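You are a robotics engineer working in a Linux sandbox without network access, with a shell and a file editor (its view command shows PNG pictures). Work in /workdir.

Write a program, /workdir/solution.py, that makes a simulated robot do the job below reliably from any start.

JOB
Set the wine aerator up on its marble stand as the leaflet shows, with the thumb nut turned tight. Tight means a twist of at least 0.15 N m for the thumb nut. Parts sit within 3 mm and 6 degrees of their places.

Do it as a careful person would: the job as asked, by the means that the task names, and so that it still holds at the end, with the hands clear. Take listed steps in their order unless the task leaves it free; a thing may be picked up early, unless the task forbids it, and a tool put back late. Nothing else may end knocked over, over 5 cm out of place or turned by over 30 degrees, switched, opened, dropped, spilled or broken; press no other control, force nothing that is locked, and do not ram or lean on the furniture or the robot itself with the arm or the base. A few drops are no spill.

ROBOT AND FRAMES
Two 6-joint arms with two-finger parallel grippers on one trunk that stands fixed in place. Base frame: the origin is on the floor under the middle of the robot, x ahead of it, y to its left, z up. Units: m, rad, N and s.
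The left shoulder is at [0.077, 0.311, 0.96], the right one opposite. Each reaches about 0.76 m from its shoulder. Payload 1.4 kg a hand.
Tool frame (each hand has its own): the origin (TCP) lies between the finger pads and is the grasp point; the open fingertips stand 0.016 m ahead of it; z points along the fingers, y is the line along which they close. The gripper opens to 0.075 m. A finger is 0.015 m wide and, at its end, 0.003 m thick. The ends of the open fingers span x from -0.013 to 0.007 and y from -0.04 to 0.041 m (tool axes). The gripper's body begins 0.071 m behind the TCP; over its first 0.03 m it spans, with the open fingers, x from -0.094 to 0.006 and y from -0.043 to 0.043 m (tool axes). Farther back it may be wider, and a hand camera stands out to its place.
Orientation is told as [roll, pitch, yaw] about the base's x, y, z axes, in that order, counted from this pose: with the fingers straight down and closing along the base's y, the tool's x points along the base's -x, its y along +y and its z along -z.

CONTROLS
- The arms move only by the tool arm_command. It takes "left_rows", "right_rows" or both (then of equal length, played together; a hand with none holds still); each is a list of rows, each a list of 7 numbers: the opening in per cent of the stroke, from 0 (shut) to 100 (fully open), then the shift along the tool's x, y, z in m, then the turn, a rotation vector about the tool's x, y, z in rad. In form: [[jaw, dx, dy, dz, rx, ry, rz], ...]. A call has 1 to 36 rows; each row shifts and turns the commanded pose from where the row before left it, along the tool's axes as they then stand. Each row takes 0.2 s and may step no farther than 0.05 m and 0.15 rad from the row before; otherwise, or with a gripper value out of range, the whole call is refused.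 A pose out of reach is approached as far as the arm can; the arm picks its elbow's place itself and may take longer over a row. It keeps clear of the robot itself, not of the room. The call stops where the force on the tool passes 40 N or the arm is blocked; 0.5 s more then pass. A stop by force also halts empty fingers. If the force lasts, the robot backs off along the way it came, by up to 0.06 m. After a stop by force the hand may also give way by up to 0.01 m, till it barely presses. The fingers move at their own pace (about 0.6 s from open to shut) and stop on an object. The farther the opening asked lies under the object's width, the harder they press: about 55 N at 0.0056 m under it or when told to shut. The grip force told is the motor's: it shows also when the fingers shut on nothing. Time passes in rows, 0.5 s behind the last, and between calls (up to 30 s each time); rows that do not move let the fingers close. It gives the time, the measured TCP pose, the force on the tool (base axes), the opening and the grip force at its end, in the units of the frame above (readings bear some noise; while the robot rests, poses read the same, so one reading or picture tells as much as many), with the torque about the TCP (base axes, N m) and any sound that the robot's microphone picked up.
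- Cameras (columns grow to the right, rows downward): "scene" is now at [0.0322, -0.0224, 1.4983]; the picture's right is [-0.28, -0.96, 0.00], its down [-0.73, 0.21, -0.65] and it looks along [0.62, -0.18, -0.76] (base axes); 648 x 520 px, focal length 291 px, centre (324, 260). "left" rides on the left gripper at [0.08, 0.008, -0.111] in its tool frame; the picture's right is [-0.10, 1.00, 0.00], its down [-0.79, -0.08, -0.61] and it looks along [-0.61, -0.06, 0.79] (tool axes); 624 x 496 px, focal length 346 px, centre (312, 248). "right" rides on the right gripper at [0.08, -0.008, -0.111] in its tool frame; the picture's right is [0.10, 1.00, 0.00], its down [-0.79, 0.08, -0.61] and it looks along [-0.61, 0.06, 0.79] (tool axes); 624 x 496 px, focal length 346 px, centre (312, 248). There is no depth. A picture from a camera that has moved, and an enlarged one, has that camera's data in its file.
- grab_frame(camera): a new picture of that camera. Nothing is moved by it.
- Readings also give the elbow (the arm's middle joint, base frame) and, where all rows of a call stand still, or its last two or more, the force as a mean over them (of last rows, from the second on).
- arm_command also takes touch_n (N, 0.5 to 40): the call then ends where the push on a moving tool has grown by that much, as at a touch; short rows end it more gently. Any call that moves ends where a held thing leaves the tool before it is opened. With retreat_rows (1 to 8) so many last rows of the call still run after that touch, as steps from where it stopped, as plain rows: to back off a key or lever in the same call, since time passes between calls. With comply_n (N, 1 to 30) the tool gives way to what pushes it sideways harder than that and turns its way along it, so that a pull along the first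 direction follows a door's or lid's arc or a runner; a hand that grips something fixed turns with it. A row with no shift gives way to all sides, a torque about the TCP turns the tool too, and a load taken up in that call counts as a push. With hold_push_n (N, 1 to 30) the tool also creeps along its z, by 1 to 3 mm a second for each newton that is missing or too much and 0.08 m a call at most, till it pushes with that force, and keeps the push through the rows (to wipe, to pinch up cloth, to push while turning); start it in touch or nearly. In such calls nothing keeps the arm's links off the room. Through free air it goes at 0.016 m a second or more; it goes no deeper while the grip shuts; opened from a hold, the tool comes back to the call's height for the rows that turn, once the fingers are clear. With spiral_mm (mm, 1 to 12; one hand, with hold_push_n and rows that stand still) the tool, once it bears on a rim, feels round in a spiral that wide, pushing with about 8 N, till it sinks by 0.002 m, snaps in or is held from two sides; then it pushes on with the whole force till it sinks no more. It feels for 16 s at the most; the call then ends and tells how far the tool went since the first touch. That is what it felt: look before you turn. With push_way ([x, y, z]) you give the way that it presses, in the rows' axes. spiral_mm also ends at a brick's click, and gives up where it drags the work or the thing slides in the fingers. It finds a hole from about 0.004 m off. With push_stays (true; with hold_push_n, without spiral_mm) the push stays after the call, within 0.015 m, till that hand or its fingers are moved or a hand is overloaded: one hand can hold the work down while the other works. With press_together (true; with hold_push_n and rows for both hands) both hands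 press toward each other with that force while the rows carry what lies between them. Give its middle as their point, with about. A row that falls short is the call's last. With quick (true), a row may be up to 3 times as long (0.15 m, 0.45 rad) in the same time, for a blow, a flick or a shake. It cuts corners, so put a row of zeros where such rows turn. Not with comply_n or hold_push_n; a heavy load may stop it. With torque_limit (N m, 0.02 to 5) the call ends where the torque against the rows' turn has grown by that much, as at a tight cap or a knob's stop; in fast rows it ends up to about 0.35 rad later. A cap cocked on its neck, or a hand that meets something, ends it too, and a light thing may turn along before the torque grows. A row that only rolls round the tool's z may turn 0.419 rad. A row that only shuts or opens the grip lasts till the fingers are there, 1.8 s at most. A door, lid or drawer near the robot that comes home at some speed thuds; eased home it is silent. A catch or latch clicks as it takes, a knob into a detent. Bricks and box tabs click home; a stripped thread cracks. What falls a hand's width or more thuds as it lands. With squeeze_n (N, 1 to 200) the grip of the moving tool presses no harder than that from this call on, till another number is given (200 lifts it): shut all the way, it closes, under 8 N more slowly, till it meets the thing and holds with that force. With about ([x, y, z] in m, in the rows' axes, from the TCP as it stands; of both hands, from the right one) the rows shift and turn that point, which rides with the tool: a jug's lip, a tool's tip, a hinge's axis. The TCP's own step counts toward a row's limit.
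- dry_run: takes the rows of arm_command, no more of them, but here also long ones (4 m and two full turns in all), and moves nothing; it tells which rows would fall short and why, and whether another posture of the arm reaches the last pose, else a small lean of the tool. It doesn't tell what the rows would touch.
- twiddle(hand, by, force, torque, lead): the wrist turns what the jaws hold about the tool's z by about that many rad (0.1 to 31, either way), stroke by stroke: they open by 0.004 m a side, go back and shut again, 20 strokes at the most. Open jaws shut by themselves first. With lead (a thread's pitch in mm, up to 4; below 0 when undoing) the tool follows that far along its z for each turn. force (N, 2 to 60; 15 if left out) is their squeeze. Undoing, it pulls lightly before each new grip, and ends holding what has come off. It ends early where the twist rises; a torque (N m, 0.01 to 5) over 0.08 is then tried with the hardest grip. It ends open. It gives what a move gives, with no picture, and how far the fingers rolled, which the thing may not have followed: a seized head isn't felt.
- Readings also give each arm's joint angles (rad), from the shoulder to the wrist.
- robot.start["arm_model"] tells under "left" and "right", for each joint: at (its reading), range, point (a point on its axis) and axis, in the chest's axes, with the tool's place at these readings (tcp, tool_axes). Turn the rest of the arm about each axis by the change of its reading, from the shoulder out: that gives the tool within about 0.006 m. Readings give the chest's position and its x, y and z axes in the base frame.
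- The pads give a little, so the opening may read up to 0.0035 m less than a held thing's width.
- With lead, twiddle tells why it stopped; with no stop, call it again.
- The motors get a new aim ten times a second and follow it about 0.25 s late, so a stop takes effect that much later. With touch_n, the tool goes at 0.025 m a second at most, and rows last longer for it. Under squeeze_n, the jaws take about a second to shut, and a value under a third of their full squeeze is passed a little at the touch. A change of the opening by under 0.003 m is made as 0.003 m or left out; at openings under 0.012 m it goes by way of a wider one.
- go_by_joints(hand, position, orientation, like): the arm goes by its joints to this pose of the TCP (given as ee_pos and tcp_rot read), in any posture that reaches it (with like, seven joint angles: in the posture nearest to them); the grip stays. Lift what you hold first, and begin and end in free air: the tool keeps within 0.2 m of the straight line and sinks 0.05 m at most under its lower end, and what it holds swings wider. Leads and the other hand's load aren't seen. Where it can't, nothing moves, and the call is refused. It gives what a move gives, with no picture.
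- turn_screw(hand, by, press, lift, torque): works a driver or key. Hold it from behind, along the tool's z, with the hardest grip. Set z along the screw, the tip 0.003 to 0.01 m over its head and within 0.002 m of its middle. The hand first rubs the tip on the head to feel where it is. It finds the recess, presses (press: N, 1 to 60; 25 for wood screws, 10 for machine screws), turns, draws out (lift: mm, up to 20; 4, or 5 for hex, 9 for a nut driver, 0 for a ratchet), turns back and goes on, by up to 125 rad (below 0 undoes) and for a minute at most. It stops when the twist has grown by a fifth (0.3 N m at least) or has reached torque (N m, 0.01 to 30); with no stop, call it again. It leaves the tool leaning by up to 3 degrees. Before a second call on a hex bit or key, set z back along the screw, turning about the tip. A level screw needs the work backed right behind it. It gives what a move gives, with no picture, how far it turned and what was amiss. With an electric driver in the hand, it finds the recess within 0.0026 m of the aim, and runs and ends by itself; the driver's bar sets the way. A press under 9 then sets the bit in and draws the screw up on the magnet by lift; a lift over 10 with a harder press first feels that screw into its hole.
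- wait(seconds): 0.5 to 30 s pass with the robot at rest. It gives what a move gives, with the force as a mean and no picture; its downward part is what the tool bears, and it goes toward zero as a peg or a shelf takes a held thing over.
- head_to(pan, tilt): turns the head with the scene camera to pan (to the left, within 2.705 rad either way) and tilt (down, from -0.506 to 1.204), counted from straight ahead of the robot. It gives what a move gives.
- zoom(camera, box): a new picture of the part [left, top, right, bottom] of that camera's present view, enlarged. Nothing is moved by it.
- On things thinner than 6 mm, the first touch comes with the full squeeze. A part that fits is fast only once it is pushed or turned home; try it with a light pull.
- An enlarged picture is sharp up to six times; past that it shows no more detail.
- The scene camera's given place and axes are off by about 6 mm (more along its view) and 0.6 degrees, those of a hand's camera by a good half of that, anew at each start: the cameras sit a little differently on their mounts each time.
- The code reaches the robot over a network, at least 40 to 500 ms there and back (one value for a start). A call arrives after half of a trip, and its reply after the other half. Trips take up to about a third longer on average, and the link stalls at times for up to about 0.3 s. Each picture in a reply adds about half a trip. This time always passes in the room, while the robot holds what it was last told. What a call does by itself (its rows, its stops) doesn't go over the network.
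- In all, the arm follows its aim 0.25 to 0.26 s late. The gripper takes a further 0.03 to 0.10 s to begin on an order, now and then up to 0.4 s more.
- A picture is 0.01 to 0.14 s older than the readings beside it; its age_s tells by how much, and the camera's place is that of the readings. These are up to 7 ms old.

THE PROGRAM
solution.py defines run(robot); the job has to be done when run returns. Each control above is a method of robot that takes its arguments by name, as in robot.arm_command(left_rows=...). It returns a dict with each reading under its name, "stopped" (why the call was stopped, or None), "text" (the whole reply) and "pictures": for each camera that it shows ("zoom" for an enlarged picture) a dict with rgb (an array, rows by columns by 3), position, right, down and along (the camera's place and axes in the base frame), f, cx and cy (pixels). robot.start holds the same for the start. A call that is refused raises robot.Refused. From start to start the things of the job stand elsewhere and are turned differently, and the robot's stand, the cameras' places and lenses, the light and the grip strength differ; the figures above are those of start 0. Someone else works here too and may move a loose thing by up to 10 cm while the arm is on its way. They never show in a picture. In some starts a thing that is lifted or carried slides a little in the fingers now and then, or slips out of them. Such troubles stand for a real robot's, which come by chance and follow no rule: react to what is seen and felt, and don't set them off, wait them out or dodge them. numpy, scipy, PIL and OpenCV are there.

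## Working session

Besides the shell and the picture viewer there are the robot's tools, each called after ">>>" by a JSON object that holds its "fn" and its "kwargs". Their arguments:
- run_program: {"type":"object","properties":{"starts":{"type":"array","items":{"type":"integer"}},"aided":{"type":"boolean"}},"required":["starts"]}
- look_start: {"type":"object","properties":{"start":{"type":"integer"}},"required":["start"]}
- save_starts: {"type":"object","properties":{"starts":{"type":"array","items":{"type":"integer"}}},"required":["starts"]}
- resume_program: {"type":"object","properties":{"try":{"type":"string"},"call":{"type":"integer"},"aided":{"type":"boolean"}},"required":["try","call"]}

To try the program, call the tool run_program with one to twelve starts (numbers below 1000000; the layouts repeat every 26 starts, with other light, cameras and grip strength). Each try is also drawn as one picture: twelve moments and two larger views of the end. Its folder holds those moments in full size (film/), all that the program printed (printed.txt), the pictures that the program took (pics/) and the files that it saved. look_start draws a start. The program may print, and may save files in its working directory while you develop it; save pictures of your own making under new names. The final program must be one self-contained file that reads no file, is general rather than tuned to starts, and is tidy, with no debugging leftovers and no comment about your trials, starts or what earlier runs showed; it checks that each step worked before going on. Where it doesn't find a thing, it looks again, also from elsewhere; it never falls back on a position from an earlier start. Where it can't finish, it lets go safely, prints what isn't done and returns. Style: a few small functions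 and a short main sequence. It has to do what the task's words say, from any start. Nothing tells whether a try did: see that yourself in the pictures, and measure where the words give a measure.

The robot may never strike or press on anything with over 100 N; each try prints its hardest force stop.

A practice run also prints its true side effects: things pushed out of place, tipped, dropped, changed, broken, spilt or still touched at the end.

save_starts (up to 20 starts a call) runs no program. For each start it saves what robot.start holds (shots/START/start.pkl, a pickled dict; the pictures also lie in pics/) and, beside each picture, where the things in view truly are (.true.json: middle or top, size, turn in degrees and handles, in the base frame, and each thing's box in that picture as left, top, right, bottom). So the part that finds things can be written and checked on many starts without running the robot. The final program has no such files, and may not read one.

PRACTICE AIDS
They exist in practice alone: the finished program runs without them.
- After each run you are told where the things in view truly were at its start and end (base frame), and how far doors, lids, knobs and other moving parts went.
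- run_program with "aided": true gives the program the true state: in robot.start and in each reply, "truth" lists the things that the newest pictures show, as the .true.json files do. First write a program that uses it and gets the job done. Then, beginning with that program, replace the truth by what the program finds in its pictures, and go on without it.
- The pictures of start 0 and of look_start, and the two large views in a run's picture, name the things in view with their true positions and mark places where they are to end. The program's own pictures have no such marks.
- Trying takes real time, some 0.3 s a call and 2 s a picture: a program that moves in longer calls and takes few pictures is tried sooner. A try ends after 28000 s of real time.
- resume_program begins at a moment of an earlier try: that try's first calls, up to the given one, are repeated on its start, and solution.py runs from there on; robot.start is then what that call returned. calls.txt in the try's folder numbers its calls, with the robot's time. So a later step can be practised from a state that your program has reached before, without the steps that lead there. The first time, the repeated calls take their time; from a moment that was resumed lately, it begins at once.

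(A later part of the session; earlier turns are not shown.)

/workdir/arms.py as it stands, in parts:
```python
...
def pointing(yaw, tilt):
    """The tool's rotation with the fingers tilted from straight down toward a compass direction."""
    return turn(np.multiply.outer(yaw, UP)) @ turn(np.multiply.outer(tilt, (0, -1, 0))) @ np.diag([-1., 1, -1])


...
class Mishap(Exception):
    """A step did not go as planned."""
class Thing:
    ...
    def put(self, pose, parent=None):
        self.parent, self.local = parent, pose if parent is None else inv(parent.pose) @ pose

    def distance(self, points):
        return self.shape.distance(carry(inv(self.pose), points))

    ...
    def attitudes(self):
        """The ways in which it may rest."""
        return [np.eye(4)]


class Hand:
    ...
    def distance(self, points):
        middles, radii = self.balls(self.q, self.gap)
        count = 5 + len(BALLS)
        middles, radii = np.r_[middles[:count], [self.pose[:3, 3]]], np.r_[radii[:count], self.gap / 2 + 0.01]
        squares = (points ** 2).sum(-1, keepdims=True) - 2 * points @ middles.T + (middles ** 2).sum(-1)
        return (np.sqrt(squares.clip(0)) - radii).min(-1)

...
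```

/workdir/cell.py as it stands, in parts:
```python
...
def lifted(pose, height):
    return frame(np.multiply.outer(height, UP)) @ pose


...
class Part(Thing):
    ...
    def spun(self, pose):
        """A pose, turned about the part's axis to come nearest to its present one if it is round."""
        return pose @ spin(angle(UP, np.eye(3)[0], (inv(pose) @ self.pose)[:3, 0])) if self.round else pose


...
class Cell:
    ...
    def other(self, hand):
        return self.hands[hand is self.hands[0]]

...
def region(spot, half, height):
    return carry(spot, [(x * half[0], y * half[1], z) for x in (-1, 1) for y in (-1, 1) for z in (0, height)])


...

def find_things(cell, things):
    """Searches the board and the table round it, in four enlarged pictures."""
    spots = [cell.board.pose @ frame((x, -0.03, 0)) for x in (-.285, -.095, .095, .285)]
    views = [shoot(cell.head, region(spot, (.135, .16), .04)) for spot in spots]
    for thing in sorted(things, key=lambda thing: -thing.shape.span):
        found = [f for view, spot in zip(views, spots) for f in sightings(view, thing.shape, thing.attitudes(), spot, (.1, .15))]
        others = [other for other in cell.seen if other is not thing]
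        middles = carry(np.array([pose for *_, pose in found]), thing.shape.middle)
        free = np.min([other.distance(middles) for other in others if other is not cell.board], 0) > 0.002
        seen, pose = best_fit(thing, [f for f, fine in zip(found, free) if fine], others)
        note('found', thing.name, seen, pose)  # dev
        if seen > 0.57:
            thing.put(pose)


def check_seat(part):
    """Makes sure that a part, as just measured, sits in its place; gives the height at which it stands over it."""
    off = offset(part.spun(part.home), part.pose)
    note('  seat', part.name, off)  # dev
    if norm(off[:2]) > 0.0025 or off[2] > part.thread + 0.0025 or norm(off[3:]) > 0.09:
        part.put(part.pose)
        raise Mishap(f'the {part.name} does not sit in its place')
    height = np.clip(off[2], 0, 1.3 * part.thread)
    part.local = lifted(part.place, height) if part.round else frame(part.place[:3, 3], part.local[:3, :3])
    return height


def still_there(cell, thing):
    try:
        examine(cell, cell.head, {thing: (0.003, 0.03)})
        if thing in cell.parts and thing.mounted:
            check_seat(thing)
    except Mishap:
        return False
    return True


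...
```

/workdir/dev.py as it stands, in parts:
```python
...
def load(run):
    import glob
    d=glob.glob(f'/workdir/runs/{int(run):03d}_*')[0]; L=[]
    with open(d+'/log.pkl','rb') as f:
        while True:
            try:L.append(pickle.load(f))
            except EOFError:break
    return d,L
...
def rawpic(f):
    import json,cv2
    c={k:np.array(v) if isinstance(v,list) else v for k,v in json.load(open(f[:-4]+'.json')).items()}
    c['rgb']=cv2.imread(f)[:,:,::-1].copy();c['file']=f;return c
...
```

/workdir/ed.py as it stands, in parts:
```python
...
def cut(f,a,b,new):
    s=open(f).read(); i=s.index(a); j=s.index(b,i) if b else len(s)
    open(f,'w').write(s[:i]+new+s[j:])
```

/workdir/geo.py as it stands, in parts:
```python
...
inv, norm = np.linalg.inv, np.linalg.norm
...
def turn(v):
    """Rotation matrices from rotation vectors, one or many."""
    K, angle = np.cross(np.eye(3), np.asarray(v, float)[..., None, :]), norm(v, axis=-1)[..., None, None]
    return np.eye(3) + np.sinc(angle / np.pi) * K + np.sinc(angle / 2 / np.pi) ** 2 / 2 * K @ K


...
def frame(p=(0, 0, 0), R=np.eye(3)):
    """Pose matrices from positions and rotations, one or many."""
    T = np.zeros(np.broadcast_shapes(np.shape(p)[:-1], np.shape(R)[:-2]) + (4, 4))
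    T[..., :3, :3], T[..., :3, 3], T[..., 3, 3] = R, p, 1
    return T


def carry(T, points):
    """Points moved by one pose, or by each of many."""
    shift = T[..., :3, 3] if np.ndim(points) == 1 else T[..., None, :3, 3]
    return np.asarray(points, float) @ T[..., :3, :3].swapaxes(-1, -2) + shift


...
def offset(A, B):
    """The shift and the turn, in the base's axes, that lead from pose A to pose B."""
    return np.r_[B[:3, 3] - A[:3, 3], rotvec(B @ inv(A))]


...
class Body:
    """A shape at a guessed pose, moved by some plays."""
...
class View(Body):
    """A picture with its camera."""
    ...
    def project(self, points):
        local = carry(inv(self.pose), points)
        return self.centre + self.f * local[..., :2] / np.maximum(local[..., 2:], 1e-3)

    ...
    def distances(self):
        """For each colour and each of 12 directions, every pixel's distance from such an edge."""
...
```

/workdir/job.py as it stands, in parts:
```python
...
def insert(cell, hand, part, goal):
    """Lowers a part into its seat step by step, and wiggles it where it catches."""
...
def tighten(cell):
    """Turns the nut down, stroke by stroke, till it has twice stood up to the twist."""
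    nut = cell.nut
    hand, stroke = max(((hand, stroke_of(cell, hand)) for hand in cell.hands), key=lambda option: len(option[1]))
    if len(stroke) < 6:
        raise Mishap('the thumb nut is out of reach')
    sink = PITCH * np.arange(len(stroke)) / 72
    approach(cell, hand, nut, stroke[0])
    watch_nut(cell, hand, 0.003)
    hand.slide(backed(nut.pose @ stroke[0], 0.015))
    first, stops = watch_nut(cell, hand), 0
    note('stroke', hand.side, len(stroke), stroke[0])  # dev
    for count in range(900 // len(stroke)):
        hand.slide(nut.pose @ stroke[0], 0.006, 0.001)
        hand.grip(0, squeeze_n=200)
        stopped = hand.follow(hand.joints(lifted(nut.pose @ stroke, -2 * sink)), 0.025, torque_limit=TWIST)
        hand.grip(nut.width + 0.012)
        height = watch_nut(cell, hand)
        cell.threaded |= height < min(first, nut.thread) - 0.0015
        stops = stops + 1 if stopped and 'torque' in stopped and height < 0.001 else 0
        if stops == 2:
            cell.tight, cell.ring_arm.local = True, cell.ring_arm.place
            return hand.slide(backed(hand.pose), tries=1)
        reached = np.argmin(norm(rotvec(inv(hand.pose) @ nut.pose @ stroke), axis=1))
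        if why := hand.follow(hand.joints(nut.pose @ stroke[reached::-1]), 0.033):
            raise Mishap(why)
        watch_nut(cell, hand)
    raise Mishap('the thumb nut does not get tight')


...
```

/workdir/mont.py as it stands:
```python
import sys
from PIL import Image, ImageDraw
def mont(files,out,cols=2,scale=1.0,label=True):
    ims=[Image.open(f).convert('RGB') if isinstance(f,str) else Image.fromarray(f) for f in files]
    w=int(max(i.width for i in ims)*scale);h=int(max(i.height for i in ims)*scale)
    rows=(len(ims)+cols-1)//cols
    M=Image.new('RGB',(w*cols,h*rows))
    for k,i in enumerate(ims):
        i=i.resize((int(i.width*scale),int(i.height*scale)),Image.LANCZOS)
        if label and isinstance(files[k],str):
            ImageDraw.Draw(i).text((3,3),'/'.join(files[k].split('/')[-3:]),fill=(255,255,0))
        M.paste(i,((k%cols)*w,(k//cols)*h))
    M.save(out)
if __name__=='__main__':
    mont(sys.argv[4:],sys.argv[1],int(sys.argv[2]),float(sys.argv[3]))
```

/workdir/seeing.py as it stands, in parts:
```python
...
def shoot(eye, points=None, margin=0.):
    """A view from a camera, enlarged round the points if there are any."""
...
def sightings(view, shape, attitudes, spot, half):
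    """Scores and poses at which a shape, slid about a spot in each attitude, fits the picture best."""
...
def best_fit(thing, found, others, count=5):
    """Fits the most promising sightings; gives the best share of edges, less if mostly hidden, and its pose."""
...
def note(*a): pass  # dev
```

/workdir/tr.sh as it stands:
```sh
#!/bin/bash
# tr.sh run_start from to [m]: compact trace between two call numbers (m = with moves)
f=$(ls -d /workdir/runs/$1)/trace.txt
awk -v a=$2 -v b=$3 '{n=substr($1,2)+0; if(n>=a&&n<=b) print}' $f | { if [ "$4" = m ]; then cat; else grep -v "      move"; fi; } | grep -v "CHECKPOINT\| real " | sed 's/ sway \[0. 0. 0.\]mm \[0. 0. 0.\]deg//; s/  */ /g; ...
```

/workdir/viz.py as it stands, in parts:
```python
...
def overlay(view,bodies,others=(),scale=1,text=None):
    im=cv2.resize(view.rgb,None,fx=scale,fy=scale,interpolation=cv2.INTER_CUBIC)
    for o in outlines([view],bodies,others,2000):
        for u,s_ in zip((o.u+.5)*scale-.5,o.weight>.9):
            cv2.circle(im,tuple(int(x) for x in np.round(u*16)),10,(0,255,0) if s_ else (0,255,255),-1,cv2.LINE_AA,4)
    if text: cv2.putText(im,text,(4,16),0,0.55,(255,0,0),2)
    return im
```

```bash
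cd /workdir && ./tr.sh 018_start27 80 135 | grep -v "fit scene\|left"; echo; ./tr.sh 018_start3 138 182 m | cut -c1-150
```

```text
[80] seat drip cup [0.1 0.5 -0.3]mm [-0.1 -0.1 0.]deg
[84] vs truth: stand [-0. 4. 1.] cup[0 -1 0] arm[-1 0 1] nut[-4 -3 6] aerator[0 0 0] sieve[1 -1 -1]
[93] gripped 0.0251
[94] TRUE ring arm [0.458, 0.05, 0.968] -> [0.456, 0.051, 1.008] yaw -90 tilt 3
[96] TRUE ring arm [0.456, 0.051, 1.008] -> [0.457, 0.049, 1.027] yaw -90 tilt 0
[98] TRUE ring arm [0.457, 0.049, 1.026] -> [0.457, 0.052, 1.002] yaw -90 tilt 1
[102] TRUE ring arm [0.458, 0.051, 1.003] -> [0.459, 0.05, 0.993] yaw -90 tilt 0
[104] TRUE ring arm [0.459, 0.05, 0.993] -> [0.46, 0.05, 0.987] yaw -90 tilt 1
[108] TRUE ring arm [0.458, 0.05, 0.985] -> [0.458, 0.05, 0.979] yaw -90 tilt 0
[110] TRUE ring arm [0.458, 0.05, 0.979] -> [0.458, 0.05, 0.97] yaw -90 tilt 0
[114] seat ring arm [-1.2 0.3 0.8]mm [2.1 0.3 0.2]deg
[118] seat ring arm [-0.2 0. 0.7]mm [2.1 0.1 -0.]deg
[121] vs truth: stand [0. 4. 1.] cup[0 -1 0] arm[-1 0 0] nut[-4 -3 6] aerator[0 0 0] sieve[1 -1 -1]
[121] plan thumb nut right 0.8544 (11,9) False
[123] fit right x1.0 stand0.83 sway [-0.4 3.1 -6.8]mm [-1.3 1. -1.4]deg 
[123] fit right x1.0 stand0.45 sway [5.9 2.6 -9.6]mm [-0.7 1.7 -1.]deg MISSED
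[125] fit right x1.0 stand0.79 sway [1.7 3.1 -6.8]mm [-1.4 0.4 -1.5]deg 
[125] fit right x1.0 stand0.64 sway [2.6 0.6 -3.]mm [-1.3 0.9 -1.9]deg 
[127] fit right x1.6 nut0.37 sway [-0.7 -3.9 -0.1]mm [-0.3 -0.1 -0.2]deg MISSED
[128] fit right x1.0 nut0.43 sway [-0.8 -4.7 0.]mm [-0.3 -0. -0.1]deg MISSED
[129] study thumb nut 0.6793 p[311.5 113.3 767.6] yaw-95.1 tilt40.5
[130] fit right x3.0 nut0.82 sway [0.6 -1.1 -0.9]mm [-0.3 -0. 0.1]deg 
[130] plan thumb nut right 1.601 (16,9) False
[132] fit right x1.8 nut0.93 sway [-1.7 -0.4 0.1]mm [-0.2 0.1 0.]deg 
[133] study thumb nut 0.795 p[311.3 114.9 764.9] yaw-102.8 tilt40.1
[134] fit right x3.0 nut0.90 sway [0. -0.1 0.1]mm [-0. -0. -0.]deg 
[134] plan thumb nut right 1.712 (18,7) False

[138] fit scene x6.0 sieve0.89 
[138] vs truth: stand [5. 4. 1.] cup[1 0 0] arm[0 0 0] nut[0 0 0] aerator[1 0 0] sieve[0 0 0]
[139] move right 19 d [-426.9 156.9 201.5]mm [-52.5 -35.9 -106.7]deg F [-9.3 -1.8 -4.1] T [-0.04 -0.06 -0.05] gap 0.0501 
[140] fit right x3.0 stand0.87 arm0.86 nut0.94 sway [0.4 -0.4 0.2]mm [-0.2 0.1 -0.1]deg 
[140] seat thumb nut [-0.3 -0. 7.2]mm [0. 0. 0.]deg
[141] move right 4 d [0.7 4.9 40.9]mm [-0.4 -0. -0.2]deg F [-8.8 -2.3 -2.9] T [0.02 -0.01 0.07] gap 0.0501 
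[142] move right 1 d [-0.6 -3.3 -1.1]mm [0.5 0.2 -0.2]deg F [10.9 2. 4.7] T [0. 0.08 0.04] gap 0.0501 
[143] fit right x3.0 stand0.84 arm0.87 nut0.84 sway [0.3 -0.9 -1.]mm [-0.1 0.2 -0.2]deg 
[143] seat thumb nut [-0.1 -0. 7.2]mm [-0. -0. 0.]deg
[143] stroke right 25 p[6. 0.2 19.4] yaw2.3 tilt126.0
[144] move right 3 d [-2.7 0.6 14.5]mm [-0. -0.2 -0.1]deg F [0.9 0.3 2.4] T [0.03 0.01 0.05] gap 0.0501 
[145] move right 1 d [2.7 0.2 1.6]mm [0.2 -0.1 0.3]deg F [9.3 2.5 2.4] T [-0.02 0. 0.02] gap 0.0501 
[146] move right 1 d [0. 0. 0.]mm [0. 0. 0.]deg F [-6.6 -1.9 -0.1] T [0.24 -0.03 0.05] gap 0.0267 
[147] TRUE marble aerator stand [0.505, -0.073, 0.88] -> [0.5, -0.07, 0.88] yaw -86 tilt 0
[147] TRUE drip cup [0.504, -0.098, 0.798] -> [0.501, -0.096, 0.798] yaw -106 tilt 0
[147] TRUE ring arm [0.505, -0.068, 0.968] -> [0.5, -0.065, 0.968] yaw -86 tilt 2
[147] TRUE thumb nut [0.505, -0.023, 0.995] -> [0.497, -0.02, 0.995] yaw 121 tilt 0
[147] move right 22 d [-8.3 19.3 -1.]mm [96.5 -7.6 70.7]deg F [-9. -10.5 -2.5] T [0.3 -0.13 0.07] gap 0.0267 
[148] move right 1 d [0. 0. 0.]mm [0. 0. 0.]deg F [-1.8 -4.4 -2.5] T [0.03 0.07 0.01] gap 0.0396 
[149] fit right x3.0 stand0.56 arm0.56 nut0.50 sway [1.6 1.2 1.3]mm [0.5 -0.4 -0.3]deg MISSED
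[150] fit right x2.3 stand0.90 arm0.89 nut0.91 sway [1.9 -0.9 0.5]mm [0.2 -0.2 -0.3]deg 
[150] seat thumb nut [0.2 -0.3 6.8]mm [-0.4 -0.2 0.]deg
[151] move right 17 d [7.8 -20.9 -1.6]mm [-97.2 7.2 -72.2]deg F [-8.5 -0.9 -3.5] T [-0.03 -0.03 -0.06] gap 0.0396 
[152] fit right x3.0 stand0.82 arm0.86 nut0.81 sway [0.5 -0.3 0.5]mm [-0. 0. -0.2]deg 
[152] seat thumb nut [-0.1 0. 6.8]mm [-0. 0. -0.]deg
[153] move right 1 d [1.4 2.5 2.1]mm [-0.9 -0.5 0.2]deg F [7.5 2.5 3.3] T [-0.1 0.05 -0.05] gap 0.0396 
[154] move right 1 d [-1.9 -0.4 -1.9]mm [-0. -0.4 -0.5]deg F [-6.5 -1.8 -3.9] T [-0.01 -0.04 -0.07] gap 0.0396 
[155] move right 1 d [0. 0. 0.]mm [0. 0. 0.]deg F [8.4 1.1 5.4] T [-0.15 -0.04 -0.05] gap 0.0267 
[156] move right 22 d [-2.6 18.2 2.1]mm [96.8 -6.5 71.5]deg F [-3.6 -7.3 -3.3] T [-0.25 0.06 0.1] gap 0.0264 
[157] move right 1 d [0. 0. 0.]mm [0. 0. 0.]deg F [3.5 4.4 2.] T [-0.06 0.04 0.04] gap 0.0396 
[158] fit right x3.0 stand0.88 arm0.86 nut0.90 sway [-0.6 -0.1 -0.6]mm [-0.1 0.2 0.2]deg 
[158] seat thumb nut [0. -0.1 6.4]mm [-0.1 0. -0.]deg
[159] move right 16 d [3.8 -16.5 1.7]mm [-96.4 7.4 -70.5]deg F [-12.5 -1.7 -4.] T [-0.03 -0.03 -0.08] gap 0.0396 
[160] fit right x3.0 stand0.81 arm0.81 nut0.80 sway [0.4 -0. 0.1]mm [0. -0. -0.1]deg 
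[160] seat thumb nut [-0.1 0. 6.4]mm [-0.1 0. -0.]deg
[161] move right 1 d [0.5 1.8 -0.1]mm [-0.5 0.5 -0.4]deg F [4.6 1.3 2.3] T [0.02 0.04 -0.01] gap 0.0396 
[162] move right 1 d [1.7 -0.1 -0.6]mm [0.3 0.1 0.1]deg F [3.9 1.3 2.4] T [-0.01 0.01 -0.02] gap 0.0396 
[163] move right 1 d [0. 0. 0.]mm [0. 0. 0.]deg F [6.3 1.8 2.3] T [-0.05 0.1 0.] gap 0.027 
[164] move right 22 d [-7.3 17.7 -0.]mm [96.8 -7.3 71.]deg F [-4.4 -7.7 -5.8] T [-0.15 0.01 0.1] gap 0.027 
[165] move right 1 d [0. 0. 0.]mm [0. 0. 0.]deg F [-0.4 0.1 0.9] T [0.05 0.06 0.06] gap 0.0399 
[166] fit right x3.0 stand0.88 arm0.88 nut0.87 sway [0.6 -0.6 0.2]mm [0.1 0.1 -0.]deg 
[166] seat thumb nut [0. -0.1 6.]mm [-0.1 -0. 0.]deg
[167] move right 16 d [4.9 -17.2 1.7]mm [-96.3 7.4 -71.]deg F [10.8 2.1 2.7] T [0.02 0.09 0.06] gap 0.0399 
[168] fit right x3.0 stand0.92 arm0.89 nut0.94 sway [0.4 -0.4 -1.2]mm [0. 0.2 -0.2]deg 
[168] seat thumb nut [-0. 0.1 6.]mm [-0.1 0.1 -0.]deg
[169] move right 1 d [-3.9 3. -0.3]mm [-0.5 -0. -0.7]deg F [-9.1 -2.4 -4.4] T [-0.01 -0.05 -0.02] gap 0.0399 
[170] move right 1 d [3.2 1.7 -0.1]mm [-0.3 0. 0.1]deg F [13.2 1.5 3.4] T [-0.09 0.09 -0.02] gap 0.0399 
[171] move right 1 d [0. 0. 0.]mm [0. 0. 0.]deg F [-1.2 -0.6 0.] T [0.16 0.2 0.04] gap 0.0267 
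[172] TRUE marble aerator stand [0.5, -0.07, 0.88] -> [0.495, -0.068, 0.88] yaw -82 tilt 0
[172] TRUE drip cup [0.501, -0.095, 0.798] -> [0.497, -0.093, 0.798] yaw -102 tilt 0
[172] TRUE ring arm [0.5, -0.065, 0.968] -> [0.494, -0.063, 0.968] yaw -82 tilt 2
[172] TRUE thumb nut [0.496, -0.02, 0.994] -> [0.488, -0.018, 0.994] yaw 124 tilt 0
[172] move right 22 d [-7.9 17.1 -1.7]mm [96.7 -7.6 71.1]deg F [-6.6 -8.1 -2.4] T [0.14 0.08 0.08] gap 0.0267 
[173] move right 1 d [0. 0. 0.]mm [0. 0. 0.]deg F [-3.8 -5.2 -2.7] T [-0.01 0.09 0.08] gap 0.0396 
[174] fit right x3.0 stand0.48 arm0.47 nut0.47 sway [1.5 1.3 2.3]mm [0.4 -0.5 -0.3]deg MISSED
[175] fit right x2.4 stand0.92 arm0.90 nut0.91 sway [2.4 -1.3 1.2]mm [0.2 -0.3 -0.4]deg 
[175] seat thumb nut [0.3 -0.2 5.6]mm [-0.1 -0.3 0.]deg
[176] move right 17 d [7.1 -18.6 0.9]mm [-97.2 6.6 -71.8]deg F [-10.8 -1.4 -3.6] T [-0.04 -0.05 -0.06] gap 0.0396 
[177] fit right x3.0 stand0.89 arm0.89 nut0.87 sway [1. -0.4 -0.1]mm [-0.1 -0.1 -0.2]deg 
[177] seat thumb nut [-0. 0. 5.6]mm [0. 0. 0.]deg
[178] move right 2 d [0.9 4.9 3.5]mm [-1.3 -0.1 0.1]deg F [-2.8 -1. -0.7] T [-0.03 -0.05 -0.05] gap 0.0396 
[179] move right 1 d [0. 0. 0.]mm [0. 0. 0.]deg F [-9.1 -2.1 -0.5] T [0.1 -0.09 -0.02] gap 0.0264 
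[180] move right 22 d [-5.3 16.5 0.4]mm [96.9 -7.2 71.2]deg F [-6.1 -8.4 -1.] T [0.01 -0.06 0.05] gap 0.0264 
[181] move right 1 d [0. 0. 0.]mm [0. 0. 0.]deg F [-0.1 1.6 1.1] T [0. 0.03 0.07] gap 0.0396 
[182] fit right x3.0 stand0.89 arm0.87 nut0.89 sway [-1.2 -0.1 -0.4]mm [-0.1 0.3 0.2]deg 
[182] seat thumb nut [0.1 -0.1 5.2]mm [-0. -0. 0.]deg
```

```bash
cd /workdir && cat > slides.py <<'E'
"""dev: in-hand movement of held parts, from look snapshots"""
import sys,glob,job,harness
from job import *
for d in sorted(glob.glob(f'/workdir/runs/{sys.argv[1]}_start*')):
    out=[];first=None
    for f in sorted(glob.glob(d+'/ov/*.pkl')):
        c=harness.U(open(f,'rb')).load()[0]
        p=[h.load for h in c.hands if h.load]
        if not p: first=None; continue
        p=p[0]
        if first is None: first=p.local
        o=offset(first@frame(p.shape.middle),p.local@frame(p.shape.middle)); a=np.degrees(np.arccos(np.clip(first[:3,2]@p.local[:3,2],-1,1)))
        if norm(o[:3])>0.0025 or a>3: out.append(f"{f[-7:-4]} {p.name.split()[-1]} {(o[:3]*1000).round(1)} {a:.0f}deg"); first=p.local
    print(d.split('/')[-1],' | '.join(out))
E
OPENBLAS_NUM_THREADS=1 python slides.py 018; OPENBLAS_NUM_THREADS=1 python slides.py 016; grep -h "TRUE" runs/018_start8/trace.txt | grep "ring" | head -3;  grep -h "TRUE" runs/018_start9/trace.txt | grep "nut" | head -3; ./tr.sh 018_start9 48 52 m;  ./tr.sh 018_start8 49 55 m
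```

```text
018_start10 
018_start11 
018_start12 319 sieve [ 2.1 -1.9  2.3] 1deg
018_start2 
018_start26 032 cup [2.  0.2 1.5] 1deg
018_start27 
018_start3 
018_start5 
018_start6 
018_start7 030 cup [3.7 0.9 2.3] 3deg
018_start8 031 cup [ 5.  -0.4  4. ] 2deg | 319 sieve [ 6.  -1.   2.2] 2deg
018_start9 
016_start0 
016_start1 
016_start2 
016_start4 
[49 79s]   TRUE ring arm [0.373, 0.071, 0.779] -> [0.368, 0.067, 0.779] yaw -45 tilt 0
[50 79s]   TRUE ring arm [0.368, 0.067, 0.779] -> [0.34, 0.047, 0.779] yaw -39 tilt 0
[51 80s]   TRUE ring arm [0.34, 0.047, 0.779] -> [0.308, 0.026, 0.779] yaw -32 tilt 0
[50 71s]   TRUE thumb nut [0.454, 0.214, 0.778] -> [0.437, 0.147, 0.778] yaw 165 tilt 0
[52 73s]   TRUE thumb nut [0.437, 0.147, 0.778] -> [0.435, 0.139, 0.778] yaw 165 tilt 0
[99 124s]   TRUE thumb nut [0.435, 0.139, 0.778] -> [0.433, 0.14, 0.807] yaw 165 tilt 0
[48] move left 13 d [-175.8 -320.5 90.4]mm [13.7 -31.5 50.3]deg F [-5.2 2.1 -1.8] T [0.03 -0.06 0.01] gap 0.075 
[49] fit left x1.0 stand0.87 sway [-1.6 1.6 -0.4]mm [0.8 0.9 -1.4]deg 
[49] fit left x1.0 stand0.87 sway [-0.6 2. -1.8]mm [1.1 0.7 -1.3]deg 
[50] TRUE thumb nut [0.454, 0.214, 0.778] -> [0.437, 0.147, 0.778] yaw 165 tilt 0
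[50] move left 8 d [3. 170.3 139.9]mm [-18. -11.3 -26.3]deg F [0. 0.3 3.3] T [0.03 0.11 -0.04] gap 0.048 
[51] fit left x1.3 arm0.93 sway [1.3 -0. -0.7]mm [-0.3 -0.1 -0.1]deg 
[52] TRUE thumb nut [0.437, 0.147, 0.778] -> [0.435, 0.139, 0.778] yaw 165 tilt 0
[52] move left 2 d [3.1 4.2 17.2]mm [-0.7 0.2 -0.5]deg F [-5.3 0.2 1.1] T [-0.05 0.05 -0.04] gap 0.048 
[49] TRUE ring arm [0.373, 0.071, 0.779] -> [0.368, 0.067, 0.779] yaw -45 tilt 0
[49] move right 20 d [-215.5 431.7 258.2]mm [-19.3 -42.6 -62.6]deg F [-1.8 -1.7 1.8] T [-0.06 0.06 0.09] gap 0.0473 
[50] TRUE ring arm [0.368, 0.067, 0.779] -> [0.34, 0.047, 0.779] yaw -39 tilt 0
[50] fit right x1.3 arm0.95 sway [-0.1 -1.8 0.6]mm [0.1 -0. -0.1]deg 
[51] TRUE ring arm [0.34, 0.047, 0.779] -> [0.308, 0.026, 0.779] yaw -32 tilt 0
[51] move right 2 d [0.7 1.2 19.]mm [0.4 -0.2 0.2]deg F [-2.2 -4.7 2.2] T [-0.05 0.08 0.07] gap 0.0473 
[52] move right 3 d [-0.5 -0.5 27.8]mm [-0. 0. -0.4]deg F [-2.3 -3.6 2.7] T [-0.04 0.02 -0.03] gap 0.0473 
[53] fit right x1.7 arm0.07 sway [-0.5 -0.8 -0.2]mm [-0.1 0.1 0.1]deg MISSED
[54] fit right x1.4 arm0.09 sway [-0.5 -0.1 -0.7]mm [-0.1 0. 0.1]deg MISSED
[54] MISHAP the ring arm is not where it was
[55] move right 4 d [-0.9 1.1 -40.2]mm [-0. 0. 0.]deg F [3.4 4.9 -2.1] T [0.06 -0.03 0.03] gap 0.0473 
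```

```bash
cd /workdir && python mont.py tmp/m.png 2 1 runs/018_start27/ov/0074.jpg runs/018_start27/ov/0114.jpg
```

```text
(no output)
```

View /workdir/tmp/m.png

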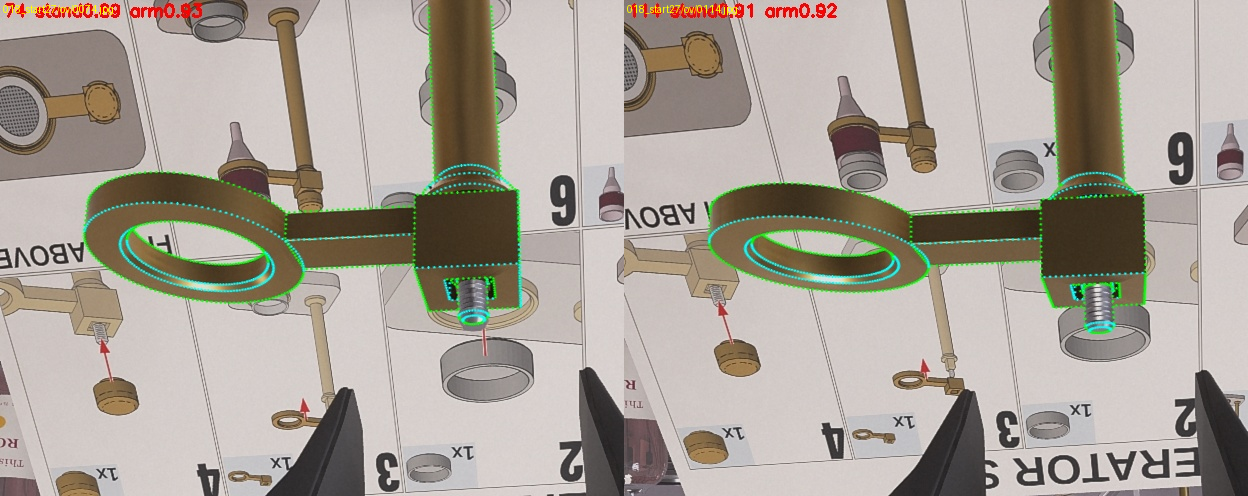

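```bash
cd /workdir && cat > logs.py <<'E'
import pickle,numpy as np
from job import *
def load(d):
    L=[];f=open(f'/workdir/runs/{d}/log.pkl','rb')
    while True:
        try:L.append(pickle.load(f))
        except EOFError:return L
def tool(s,side): return frame(s[side+'_ee_pos'],Rotation.from_euler('xyz',s[side+'_tcp_rot']).as_matrix()@pointing(0,0))
def truth(e,name): return next((t for t in e.get('truth') or [] if t['name']==name),None)
E
python - <<'E'
from logs import *
np.set_printoptions(precision=1,suppress=True)
for d,name,side,a,b in (('018_start8','drip cup','right',22,36),('018_start8','sediment sieve','right',310,326),('018_start7','drip cup','right',22,36),('018_start12','sediment sieve','right',312,324)):
    L=load(d);print(d,name)
    for e in L[a:b]:
        t=truth(e,name)
        for side in('left','right'):
            p=t and carry(inv(tool(e['state'],side)),t['centre'])
            if t and e['call']=='arm_command' and norm(p)<.05: print('  ',e['n'],side,p*1000,t['tilt'],t['centre'][2],e['state'][side+'_finger_gap'])
E
```

```text
018_start8 drip cup
   22 right [-1.8 -5.7 16.3] 0 0.778 0.075
   23 right [-3.2 -2.4 15.8] 0 0.778 0.075
   24 right [-3.1 -4.9 16.5] 0 0.778 0.0546
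   25 right [-2.5 -4.9 16.7] 0 0.806 0.0546
   27 right [ 8.2 -3.4 22.6] 29 0.998 0.054
   28 right [ 6.3 -2.4 22. ] 1 0.831 0.054
   30 right [ 6.3 -2.5 22.3] 0 0.804 0.054
   32 right [ 6.6 -2.  22.4] 1 0.805 0.054
   34 right [ 7.  -2.5 21.6] 1 0.802 0.054
018_start8 sediment sieve
   311 right [13.7 -1.4 18.3] 0 0.781 0.0742
   312 right [14.6 -0.6 18.2] 0 0.781 0.0504
   313 right [15.6 -0.3 17.9] 0 0.808 0.0504
   315 right [23.5 -2.1 18.5] 3 1.042 0.0501
   318 right [24.6 -3.1 19. ] 1 1.02 0.0501
   320 right [24.4 -2.7 18.8] 0 1.023 0.0501
   322 right [23.9 -2.7 18.8] 0 1.014 0.0501
   324 right [24.4 -2.2 18.4] 0 1.005 0.0501
018_start7 drip cup
   22 left [-1.6 -3.5 11.9] 0 0.778 0.075
   23 left [ 5.3 -3.8 10.8] 0 0.778 0.075
   24 left [ 4.  -4.  10.7] 0 0.778 0.0542
   25 left [ 3.9 -4.3 11.3] 1 0.805 0.0542
   27 left [13.2 -4.9 10.2] 2 0.835 0.054
   29 left [13.7 -4.3 11.7] 3 0.809 0.054
   31 left [13.4 -3.1 11.2] 0 0.808 0.054
   33 left [14.  -3.4 11.6] 0 0.8 0.054
   35 left [15.  -3.5 13.7] 0 0.798 0.075
018_start12 sediment sieve
   312 right [12.4  1.3 15.7] 0 0.781 0.0748
   313 right [12.   0.7 16.1] 0 0.781 0.0513
   314 right [12.1  1.4 16.5] 0 0.809 0.0513
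   316 right [17.6 -0.5 18. ] 1 1.043 0.0502
   318 right [17.4  0.5 17.8] 1 1.022 0.0502
   320 right [18.4 -1.2 18.3] 1 1.01 0.0502
   322 right [18.2 -0.7 18.5] 0 1.005 0.0502
```

```bash
cd /workdir && cat > held.py <<'E'
"""dev: true in-hand shifts of every carried part"""
from logs import *
import sys,glob
np.set_printoptions(precision=0,suppress=True)
for d in sorted(glob.glob(f'/workdir/runs/{sys.argv[1]}_start*')):
    d=d.split('/')[-1];L=load(d);out=[];cur=None
    for e in L:
        if e['call']!='arm_command': continue
        side='left' if 'left_rows' in e['args'] else 'right'; jaw=e['args'][side+'_rows'][0][0]; T=tool(e['state'],side); gap=e['state'][side+'_finger_gap']
        if jaw==0 and cur is None and e['args'].get('squeeze_n',200)<200:
            t=min(e.get('truth') or [],key=lambda t:norm(T[:3,3]-t['centre']),default=None)
            if t: cur=[t['name'],carry(inv(T),t['centre']),gap,None,None,side]
        elif cur and side==cur[5] and jaw==0:
            t=truth(e,cur[0])
            if t: cur[3:5]=carry(inv(T),t['centre']),gap
        elif cur and side==cur[5]:
            if cur[3] is not None: out.append(f"{cur[0].split()[-1][:4]}{((cur[3]-cur[1])*1000).round().astype(int)} {(cur[4]-cur[2])*1000:.1f}")
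            cur=None
    print(d[4:],' | '.join(out))
E
python held.py 018; python held.py 016
```

```text
start10 cup[-3  1  4] 0.0 | arm[3 1 2] 0.0 | nut[-3 -3  3] 0.0 | aera[2 0 0] 0.0 | siev[-7 -5 -1] 0.0
start11 
start12 cup[ 2  1 -1] 0.0 | arm[ 3 -4  1] 0.0 | nut[ 2 -1  0] 0.0 | aera[1 2 1] 0.0 | siev[ 6 -1  2] -1.1
start2 cup[-1 -1 -2] -0.1 | arm[-1 -2  0] 0.0 | nut[ 0  0 -1] 0.0 | aera[-1  0  1] 0.0 | siev[1 4 1] 0.0
start26 cup[ 1  6 -2] -0.2 | arm[2 4 2] 0.0 | nut[-3 -5  4] 0.0 | aera[ 4 -4  2] -0.2 | siev[3 0 2] -1.2
start27 cup[-2  2  2] 0.0 | arm[0 4 1] 0.0 | arm[0 1 0] 0.0 | nut[  0 -15   1] 0.0 | aera[2 1 0] 0.0 | siev[11  0  0] 0.0
start3 cup[ 1  3 -1] 0.0 | arm[ 3  0 -1] 0.0 | arm[-3  1  2] 0.0 | nut[-1  4  0] 0.0 | aera[ 3 -1 -1] 0.0 | siev[ 2  1 -2] 0.0
start5 cup[14 -4 30] -42.7 | cup[ 2 -3  1] -1.1 | arm[3 0 1] 0.0 | nut[ 1 -2  3] 0.0 | aera[2 1 1] -0.1 | siev[1 0 1] 0.0
start6 cup[ -6 -16  -1] 0.0 | arm[6 5 1] 0.0 | nut[-2  4  5] 0.0 | aera[-2 -7  0] 0.0 | siev[ 3 -6  1] 0.0
start7 cup[10  1  1] -0.2 | arm[ 5 -4 -2] 0.0 | nut[ 4 -4  0] -0.2 | aera[2 1 2] 0.0 | siev[1 1 2] 0.0
start8 cup[11  1  6] -0.6 | arm[-1  5  1] 0.0 | nut[7 1 1] -0.3 | aera[-1  0  1] 0.0 | siev[10 -2  0] -0.3
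start9 cup[-10   3   3] 0.0 | arm[2 3 2] 0.0 | nut[1 1 1] 0.0 | aera[3 0 0] 0.0 | siev[15 -4  0] 0.0
start0 cup[-4  4 -1] 0.0 | arm[1 4 2] -0.2 | nut[-3 -4  4] 0.0 | aera[ 4 -2  0] 0.0 | siev[ 3 -1  0] 0.0
start1 cup[-9  0  0] 0.0 | arm[0 3 0] 0.0 | nut[  0 -15   0] 0.0 | aera[2 3 0] 0.0 | siev[12 -2  0] 0.0
start2 cup[-1  1  0] -0.2 | arm[-1 -2  0] 0.0 | nut[ 0  2 -1] 0.0
start4 cup[ 6  7 -4] 0.0 | arm[-2  5 -1] 0.0 | nut[ 2 -8 -2] 0.0 | aera[ 2 -2  0] 0.0 | siev[4 2 0] 0.0
```

```bash
cd /workdir && cat > strokes.py <<'E'
from logs import *
import sys,glob
np.set_printoptions(precision=1,suppress=True)
for d in sorted(glob.glob(f'/workdir/runs/{sys.argv[1]}_start*')):
    d=d.split('/')[-1];L=load(d);E=[];B=[];S=[];n=0
    for k,e in enumerate(L):
        if e['call']=='arm_command' and 'torque_limit' in e['args'] and not e['stopped']:
            side='left' if 'left_rows' in e['args'] else 'right'
            def err(k):
                T=tool(L[k-1]['state'],side)
                for r in L[k]['args'][side+'_rows']: T=T@frame(r[1:4],turn(r[4:]))
                return offset(T,tool(L[k]['state'],side))*np.repeat([1000,57.3],3)
            E.append(err(k)); n=len(e['args'][side+'_rows'])
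            j=next((j for j in range(k+2,len(L)) if L[j]['call']=='arm_command'),None)
            if j: B.append(err(j))
            a,b=truth(L[k-1],'marble aerator stand'),truth(L[k+1],'marble aerator stand')
            if a and b: S.append(norm(np.subtract(a['centre'],b['centre']))*1000)
    if E: print(d[4:],side,n,len(E),'fwd',np.mean(E,0),'sd',np.std(E,0)[:3],'back',np.mean(B,0)[:3],'stand',np.round(S).astype(int).sum())
E
python strokes.py 018;python strokes.py 016
```

```text
start10 left 23 16 fwd [ 0.5  1.  -0.1  0.6 -0.1  0.5] sd [0.3 0.8 0.9] back [-0.7 -0.7  0.7] stand 5
start12 left 22 18 fwd [-0.   0.4 -0.   0.4 -0.4  0.2] sd [0.3 0.5 1.3] back [ 0.2 -1.1  1.2] stand 4
start2 left 22 17 fwd [ 0.4  0.7 -0.6  0.5 -0.4  0.5] sd [0.6 0.8 1. ] back [-0.2  0.1  1.6] stand 9
start26 left 22 18 fwd [ 1.1  0.9 -0.2  0.4 -0.4  0.6] sd [0.3 0.7 1. ] back [-0.6 -1.   0.6] stand 4
start27 left 23 16 fwd [ 0.2  0.9 -0.2  0.5 -0.1  0.6] sd [0.3 0.7 0.7] back [-0.8 -0.7  0.3] stand 1
start3 right 22 18 fwd [-1.5  1.2 -0.1  0.3  0.4  0.7] sd [2.2 0.8 1.5] back [ 1.3 -1.   0.9] stand 18
start5 left 22 18 fwd [ 0.   0.3 -0.1  0.1  0.1  0.8] sd [0.2 0.8 0.9] back [ 0.3 -0.7  0.2] stand 4
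start6 left 23 16 fwd [ 0.2 -0.1  0.3  0.2 -0.3  0.3] sd [0.4 0.7 0.5] back [-0.3 -0.2 -0.1] stand 1
start7 left 19 20 fwd [ 0.5  1.1 -0.7  0.4 -0.1  1. ] sd [0.3 0.8 1. ] back [-0.1 -0.8  1.5] stand 0
start8 right 22 17 fwd [-0.7 -0.2 -0.   0.1  0.3  0.4] sd [0.6 0.5 1. ] back [ 0.5 -0.   0.4] stand 4
start9 left 22 17 fwd [ 0.1  0.9 -0.3  0.5 -0.2  0.5] sd [0.4 1.  0.9] back [ 0.3 -0.7  0.7] stand 1
start0 left 22 18 fwd [ 1.   0.6 -0.9  0.5 -0.4  0.5] sd [0.3 0.8 0.8] back [-0.4 -1.4  2.2] stand 2
start1 left 23 16 fwd [ 0.2  0.6 -0.   0.4 -0.3  0.3] sd [0.3 0.7 0.9] back [-0.2 -0.4  0.2] stand 3
start2 left 22 17 fwd [ 0.3  0.6 -0.7  0.6 -0.3  0.4] sd [0.5 1.2 0.9] back [-0.   0.1  1.6] stand 14
start4 left 21 19 fwd [ 1.4  0.6  0.8  0.1 -0.3  0.9] sd [0.5 1.  1.1] back [-0.9 -0.8  0.2] stand 9
```

```bash
cd /workdir && mkdir -p old/v18 && cp geo.py parts.py arms.py seeing.py cell.py job.py old/v18/ && python - <<'E'
from ed import sub,cut
cut('cell.py','def find_things','def still_there','''def find_things(cell, things):
    """Searches the board and the table round it in enlarged pictures, and takes the surest finds first."""
    spots = [cell.board.pose @ frame((x, -0.03, 0)) for x in (-.285, -.095, .095, .285)]
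    views = [shoot(cell.head, region(spot, (.135, .16), .04)) for spot in spots]
    found = {}
    for thing in sorted(things, key=lambda thing: -thing.shape.span):
        thing.parent = thing.local = None
        found[thing] = [f for view, spot in zip(views, spots) for f in sightings(view, thing.shape, thing.attitudes(), spot, (.1, .15))]
    for least in (0.8, 0.68, 0.57):
        for thing in [thing for thing in found if thing.local is None]:
            middles = carry(np.array([pose for *_, pose in found[thing]]), thing.shape.middle)
            free = np.min([other.distance(middles) for other in cell.seen if other is not cell.board], 0) > 0.002
            seen, pose = best_fit(thing, [f for f, fine in zip(found[thing], free) if fine], cell.seen)
            note('found', thing.name, seen, pose)  # dev
            if seen > least:
                thing.put(pose)


def check_seat(part):
    """Makes sure that a part, as just measured, sits in its place; gives the height at which it stands over it."""
    off = offset(part.spun(part.home), part.pose)
    note('  seat', part.name, off)  # dev
    if norm(off[:2]) > 0.003 or not -0.004 < off[2] < part.thread + 0.004 or norm(off[3:]) > 0.1:
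        part.put(part.pose)
        raise Mishap(f'the {part.name} does not sit in its place')
    height = np.clip(off[2], 0, 1.3 * part.thread)
    part.local = lifted(part.place, height) if part.round else frame(part.place[:3, 3], part.local[:3, :3])
    return height


''')
E
cat > t6.py <<'E'
"""dev: the head finder on the recorded pictures of real runs"""
import sys,glob,job,cell as C,harness,time
from job import *
from logs import load
from dev import rawpic
N={'stand':'marble aerator stand','sieve':'sediment sieve','aerator':'wine aerator'}
for d in sorted(sum([glob.glob(f'/workdir/runs/{a}') for a in sys.argv[1:]],[])):
    ck=min(glob.glob(d+'/ck_*.pkl'),key=lambda f:int(f.split('_')[-1][:-4]))
    n,(c,)=harness.U(open(ck,'rb')).load(); L=load(d.split('/')[-1]); T={}
    for e in L[:n+1]: T.update({t['name']:t for t in e.get('truth') or []})
    Z=sorted(glob.glob(d+'/pics/*_zoom.png'))[sum(e['call']=='zoom' for e in L[:n+1])-4:][:4]
    C.shoot=lambda eye,*a:View(rawpic(Z.pop(0)),eye.pose@eye.mount)
    S={}; C.note=lambda *a:S.update({a[1]:a[2]}); t=time.time()
    find_things(c,[c.holder,*c.parts]); d0=c.stand.middle-T[N['stand']]['centre']; out=[]
    for p in c.parts:
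        tr=T[N.get(p.name,p.name)]
        out.append(f"{p.name.split()[-1]} {S[p.name]:.2f} "+('NONE' if p.local is None else f"{np.abs(p.middle-tr['centre']-d0).max()*1000:.0f}mm t{np.degrees(np.arccos(p.pose[2,2])):.0f}/{tr['tilt']}"))
    print(d.split('_')[-1],' | '.join(out),f"holder {S['holder']:.2f} {time.time()-t:.0f}s",flush=True)
E
export OPENBLAS_NUM_THREADS=1; python t6.py '018_start*'
```

```text
start10 cup 0.92 2mm t0/0 | arm 0.90 2mm t1/0 | nut 0.83 1mm t2/0 | aerator 0.90 2mm t0/0 | sieve 0.80 3mm t0/0 holder 0.93 8s
start11 cup 0.21 NONE | arm 0.93 1mm t1/0 | nut 0.72 2mm t1/0 | aerator 0.81 2mm t1/0 | sieve 0.80 2mm t0/0 holder 0.95 7s
start12 cup 0.92 1mm t0/0 | arm 0.92 1mm t1/0 | nut 0.70 0mm t1/0 | aerator 0.85 1mm t0/0 | sieve 0.86 1mm t0/0 holder 0.91 7s
start2 cup 0.94 1mm t0/0 | arm 0.83 1mm t1/0 | nut 0.65 2mm t20/0 | aerator 0.89 1mm t1/0 | sieve 0.90 1mm t0/0 holder 0.94 7s
start26 cup 0.92 1mm t0/0 | arm 0.93 1mm t1/0 | nut 0.80 1mm t1/0 | aerator 0.87 2mm t0/0 | sieve 0.91 1mm t0/0 holder 0.90 7s
start27 cup 0.93 1mm t0/0 | arm 0.91 1mm t1/0 | nut 0.68 6mm t3/41 | aerator 0.82 1mm t0/0 | sieve 0.72 2mm t28/28 holder 0.91 8s
start3 cup 0.94 1mm t0/0 | arm 0.90 1mm t0/0 | nut 0.74 1mm t1/0 | aerator 0.84 0mm t0/0 | sieve 0.93 0mm t0/0 holder 0.91 7s
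start5 cup 0.84 1mm t0/0 | arm 0.94 1mm t1/0 | nut 0.80 8mm t14/15 | aerator 0.86 1mm t0/0 | sieve 0.88 0mm t0/0 holder 0.89 7s
start6 cup 0.73 2mm t11/0 | arm 0.90 2mm t1/0 | nut 0.80 3mm t1/0 | aerator 0.92 1mm t0/0 | sieve 0.87 3mm t0/0 holder 0.91 7s
start7 cup 0.93 2mm t0/0 | arm 0.93 3mm t0/0 | nut 0.87 3mm t1/0 | aerator 0.92 2mm t0/0 | sieve 0.75 1mm t25/25 holder 0.92 7s
start8 cup 0.73 2mm t11/0 | arm 0.88 1mm t0/0 | nut 0.69 2mm t20/0 | aerator 0.89 1mm t0/0 | sieve 0.87 1mm t0/0 holder 0.67 7s
start9 cup 0.93 1mm t0/0 | arm 0.92 2mm t0/0 | nut 0.86 2mm t1/0 | aerator 0.81 1mm t0/0 | sieve 0.77 3mm t22/21 holder 0.91 7s
```

```bash
cd /workdir && cat > tmp/d1.py <<'E'
import sys; sys.path.insert(0,'/workdir')
import glob,job,cell as C,harness,time,viz
from job import *
from logs import load
from dev import rawpic
from mont import mont
ims=[]
for run,nm,key,zi in (('018_start11','cup','drip cup',2),('018_start8','cup','drip cup',1),('018_start8','nut','thumb nut',1)):
    d='/workdir/runs/'+run
    n,(c,)=harness.U(open(d+'/ck_13.pkl','rb')).load(); L=load(run); T={}
    for e in L[:n+1]: T.update({t['name']:t for t in e.get('truth') or []})
    Z=sorted(glob.glob(d+'/pics/*_zoom.png'))[sum(e['call']=='zoom' for e in L[:n+1])-4:][:4]
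    d0=c.stand.middle-T['marble aerator stand']['centre']; p=getattr(c,nm)
    pose=frame(np.array(T[key]['centre'])+d0-p.shape.middle); pose[2,3]=c.board.pose[2,3]
    v=View(rawpic(Z[zi]),c.head.pose@c.head.mount); oth=[t for t in c.seen if t is not p]
    print(run,best_fit(p,[(1,v,pose)],oth)[0])
    spot=c.board.pose @ frame(((-.285, -.095, .095, .285)[zi], -0.03, 0))
    F=sorted(sightings(v,p.shape,p.attitudes(),spot,(.1,.15)),key=lambda f:-f[0])
    print([(round(float(s),2),int(norm(P[:3,3]-pose[:3,3])*1000),int(np.degrees(np.arccos(P[2,2])))) for s,_,P in F[:12]])
    u=v.project(carry(pose,p.shape.middle)).astype(int); cut=lambda im:cv2.resize(im[max(u[1]-60,0):u[1]+60,max(u[0]-60,0):u[0]+60],(360,360),interpolation=0)
    ims+=[cut(v.rgb),cut(np.dstack([(v.distances()[k].min(0)==0)*255 for k in (1,3,3)]).astype(np.uint8)),cut(viz.overlay(v,[Body(p.shape,pose)],oth))]
mont(ims,'/workdir/tmp/m.png',3)
E
OPENBLAS_NUM_THREADS=1 python tmp/d1.py
```

```text
018_start11 0.7639187034344818
[(0.78, 112, 0), (0.72, 110, 25), (0.62, 150, 25), (0.62, 1, 0), (0.58, 109, 25), (0.58, 118, 25), (0.57, 5, 25), (0.55, 107, 25), (0.54, 4, 25), (0.52, 155, 0), (0.47, 152, 25), (0.46, 114, 25)]
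018_start8 0.7293688085327735
[(0.85, 4, 0), (0.8, 5, 25), (0.71, 5, 25), (0.66, 5, 25), (0.64, 3, 25), (0.53, 8, 25), (0.51, 8, 25), (0.4, 93, 25), (0.4, 96, 25), (0.38, 140, 0), (0.38, 147, 25), (0.36, 102, 0)]
018_start8 0.6874773273827017
[(0.85, 0, 0), (0.7, 3, 25), (0.67, 4, 25), (0.61, 3, 25), (0.59, 6, 25), (0.57, 6, 25), (0.57, 5, 25), (0.56, 115, 0), (0.5, 111, 25), (0.48, 109, 25), (0.48, 116, 25), (0.48, 117, 25)]
```

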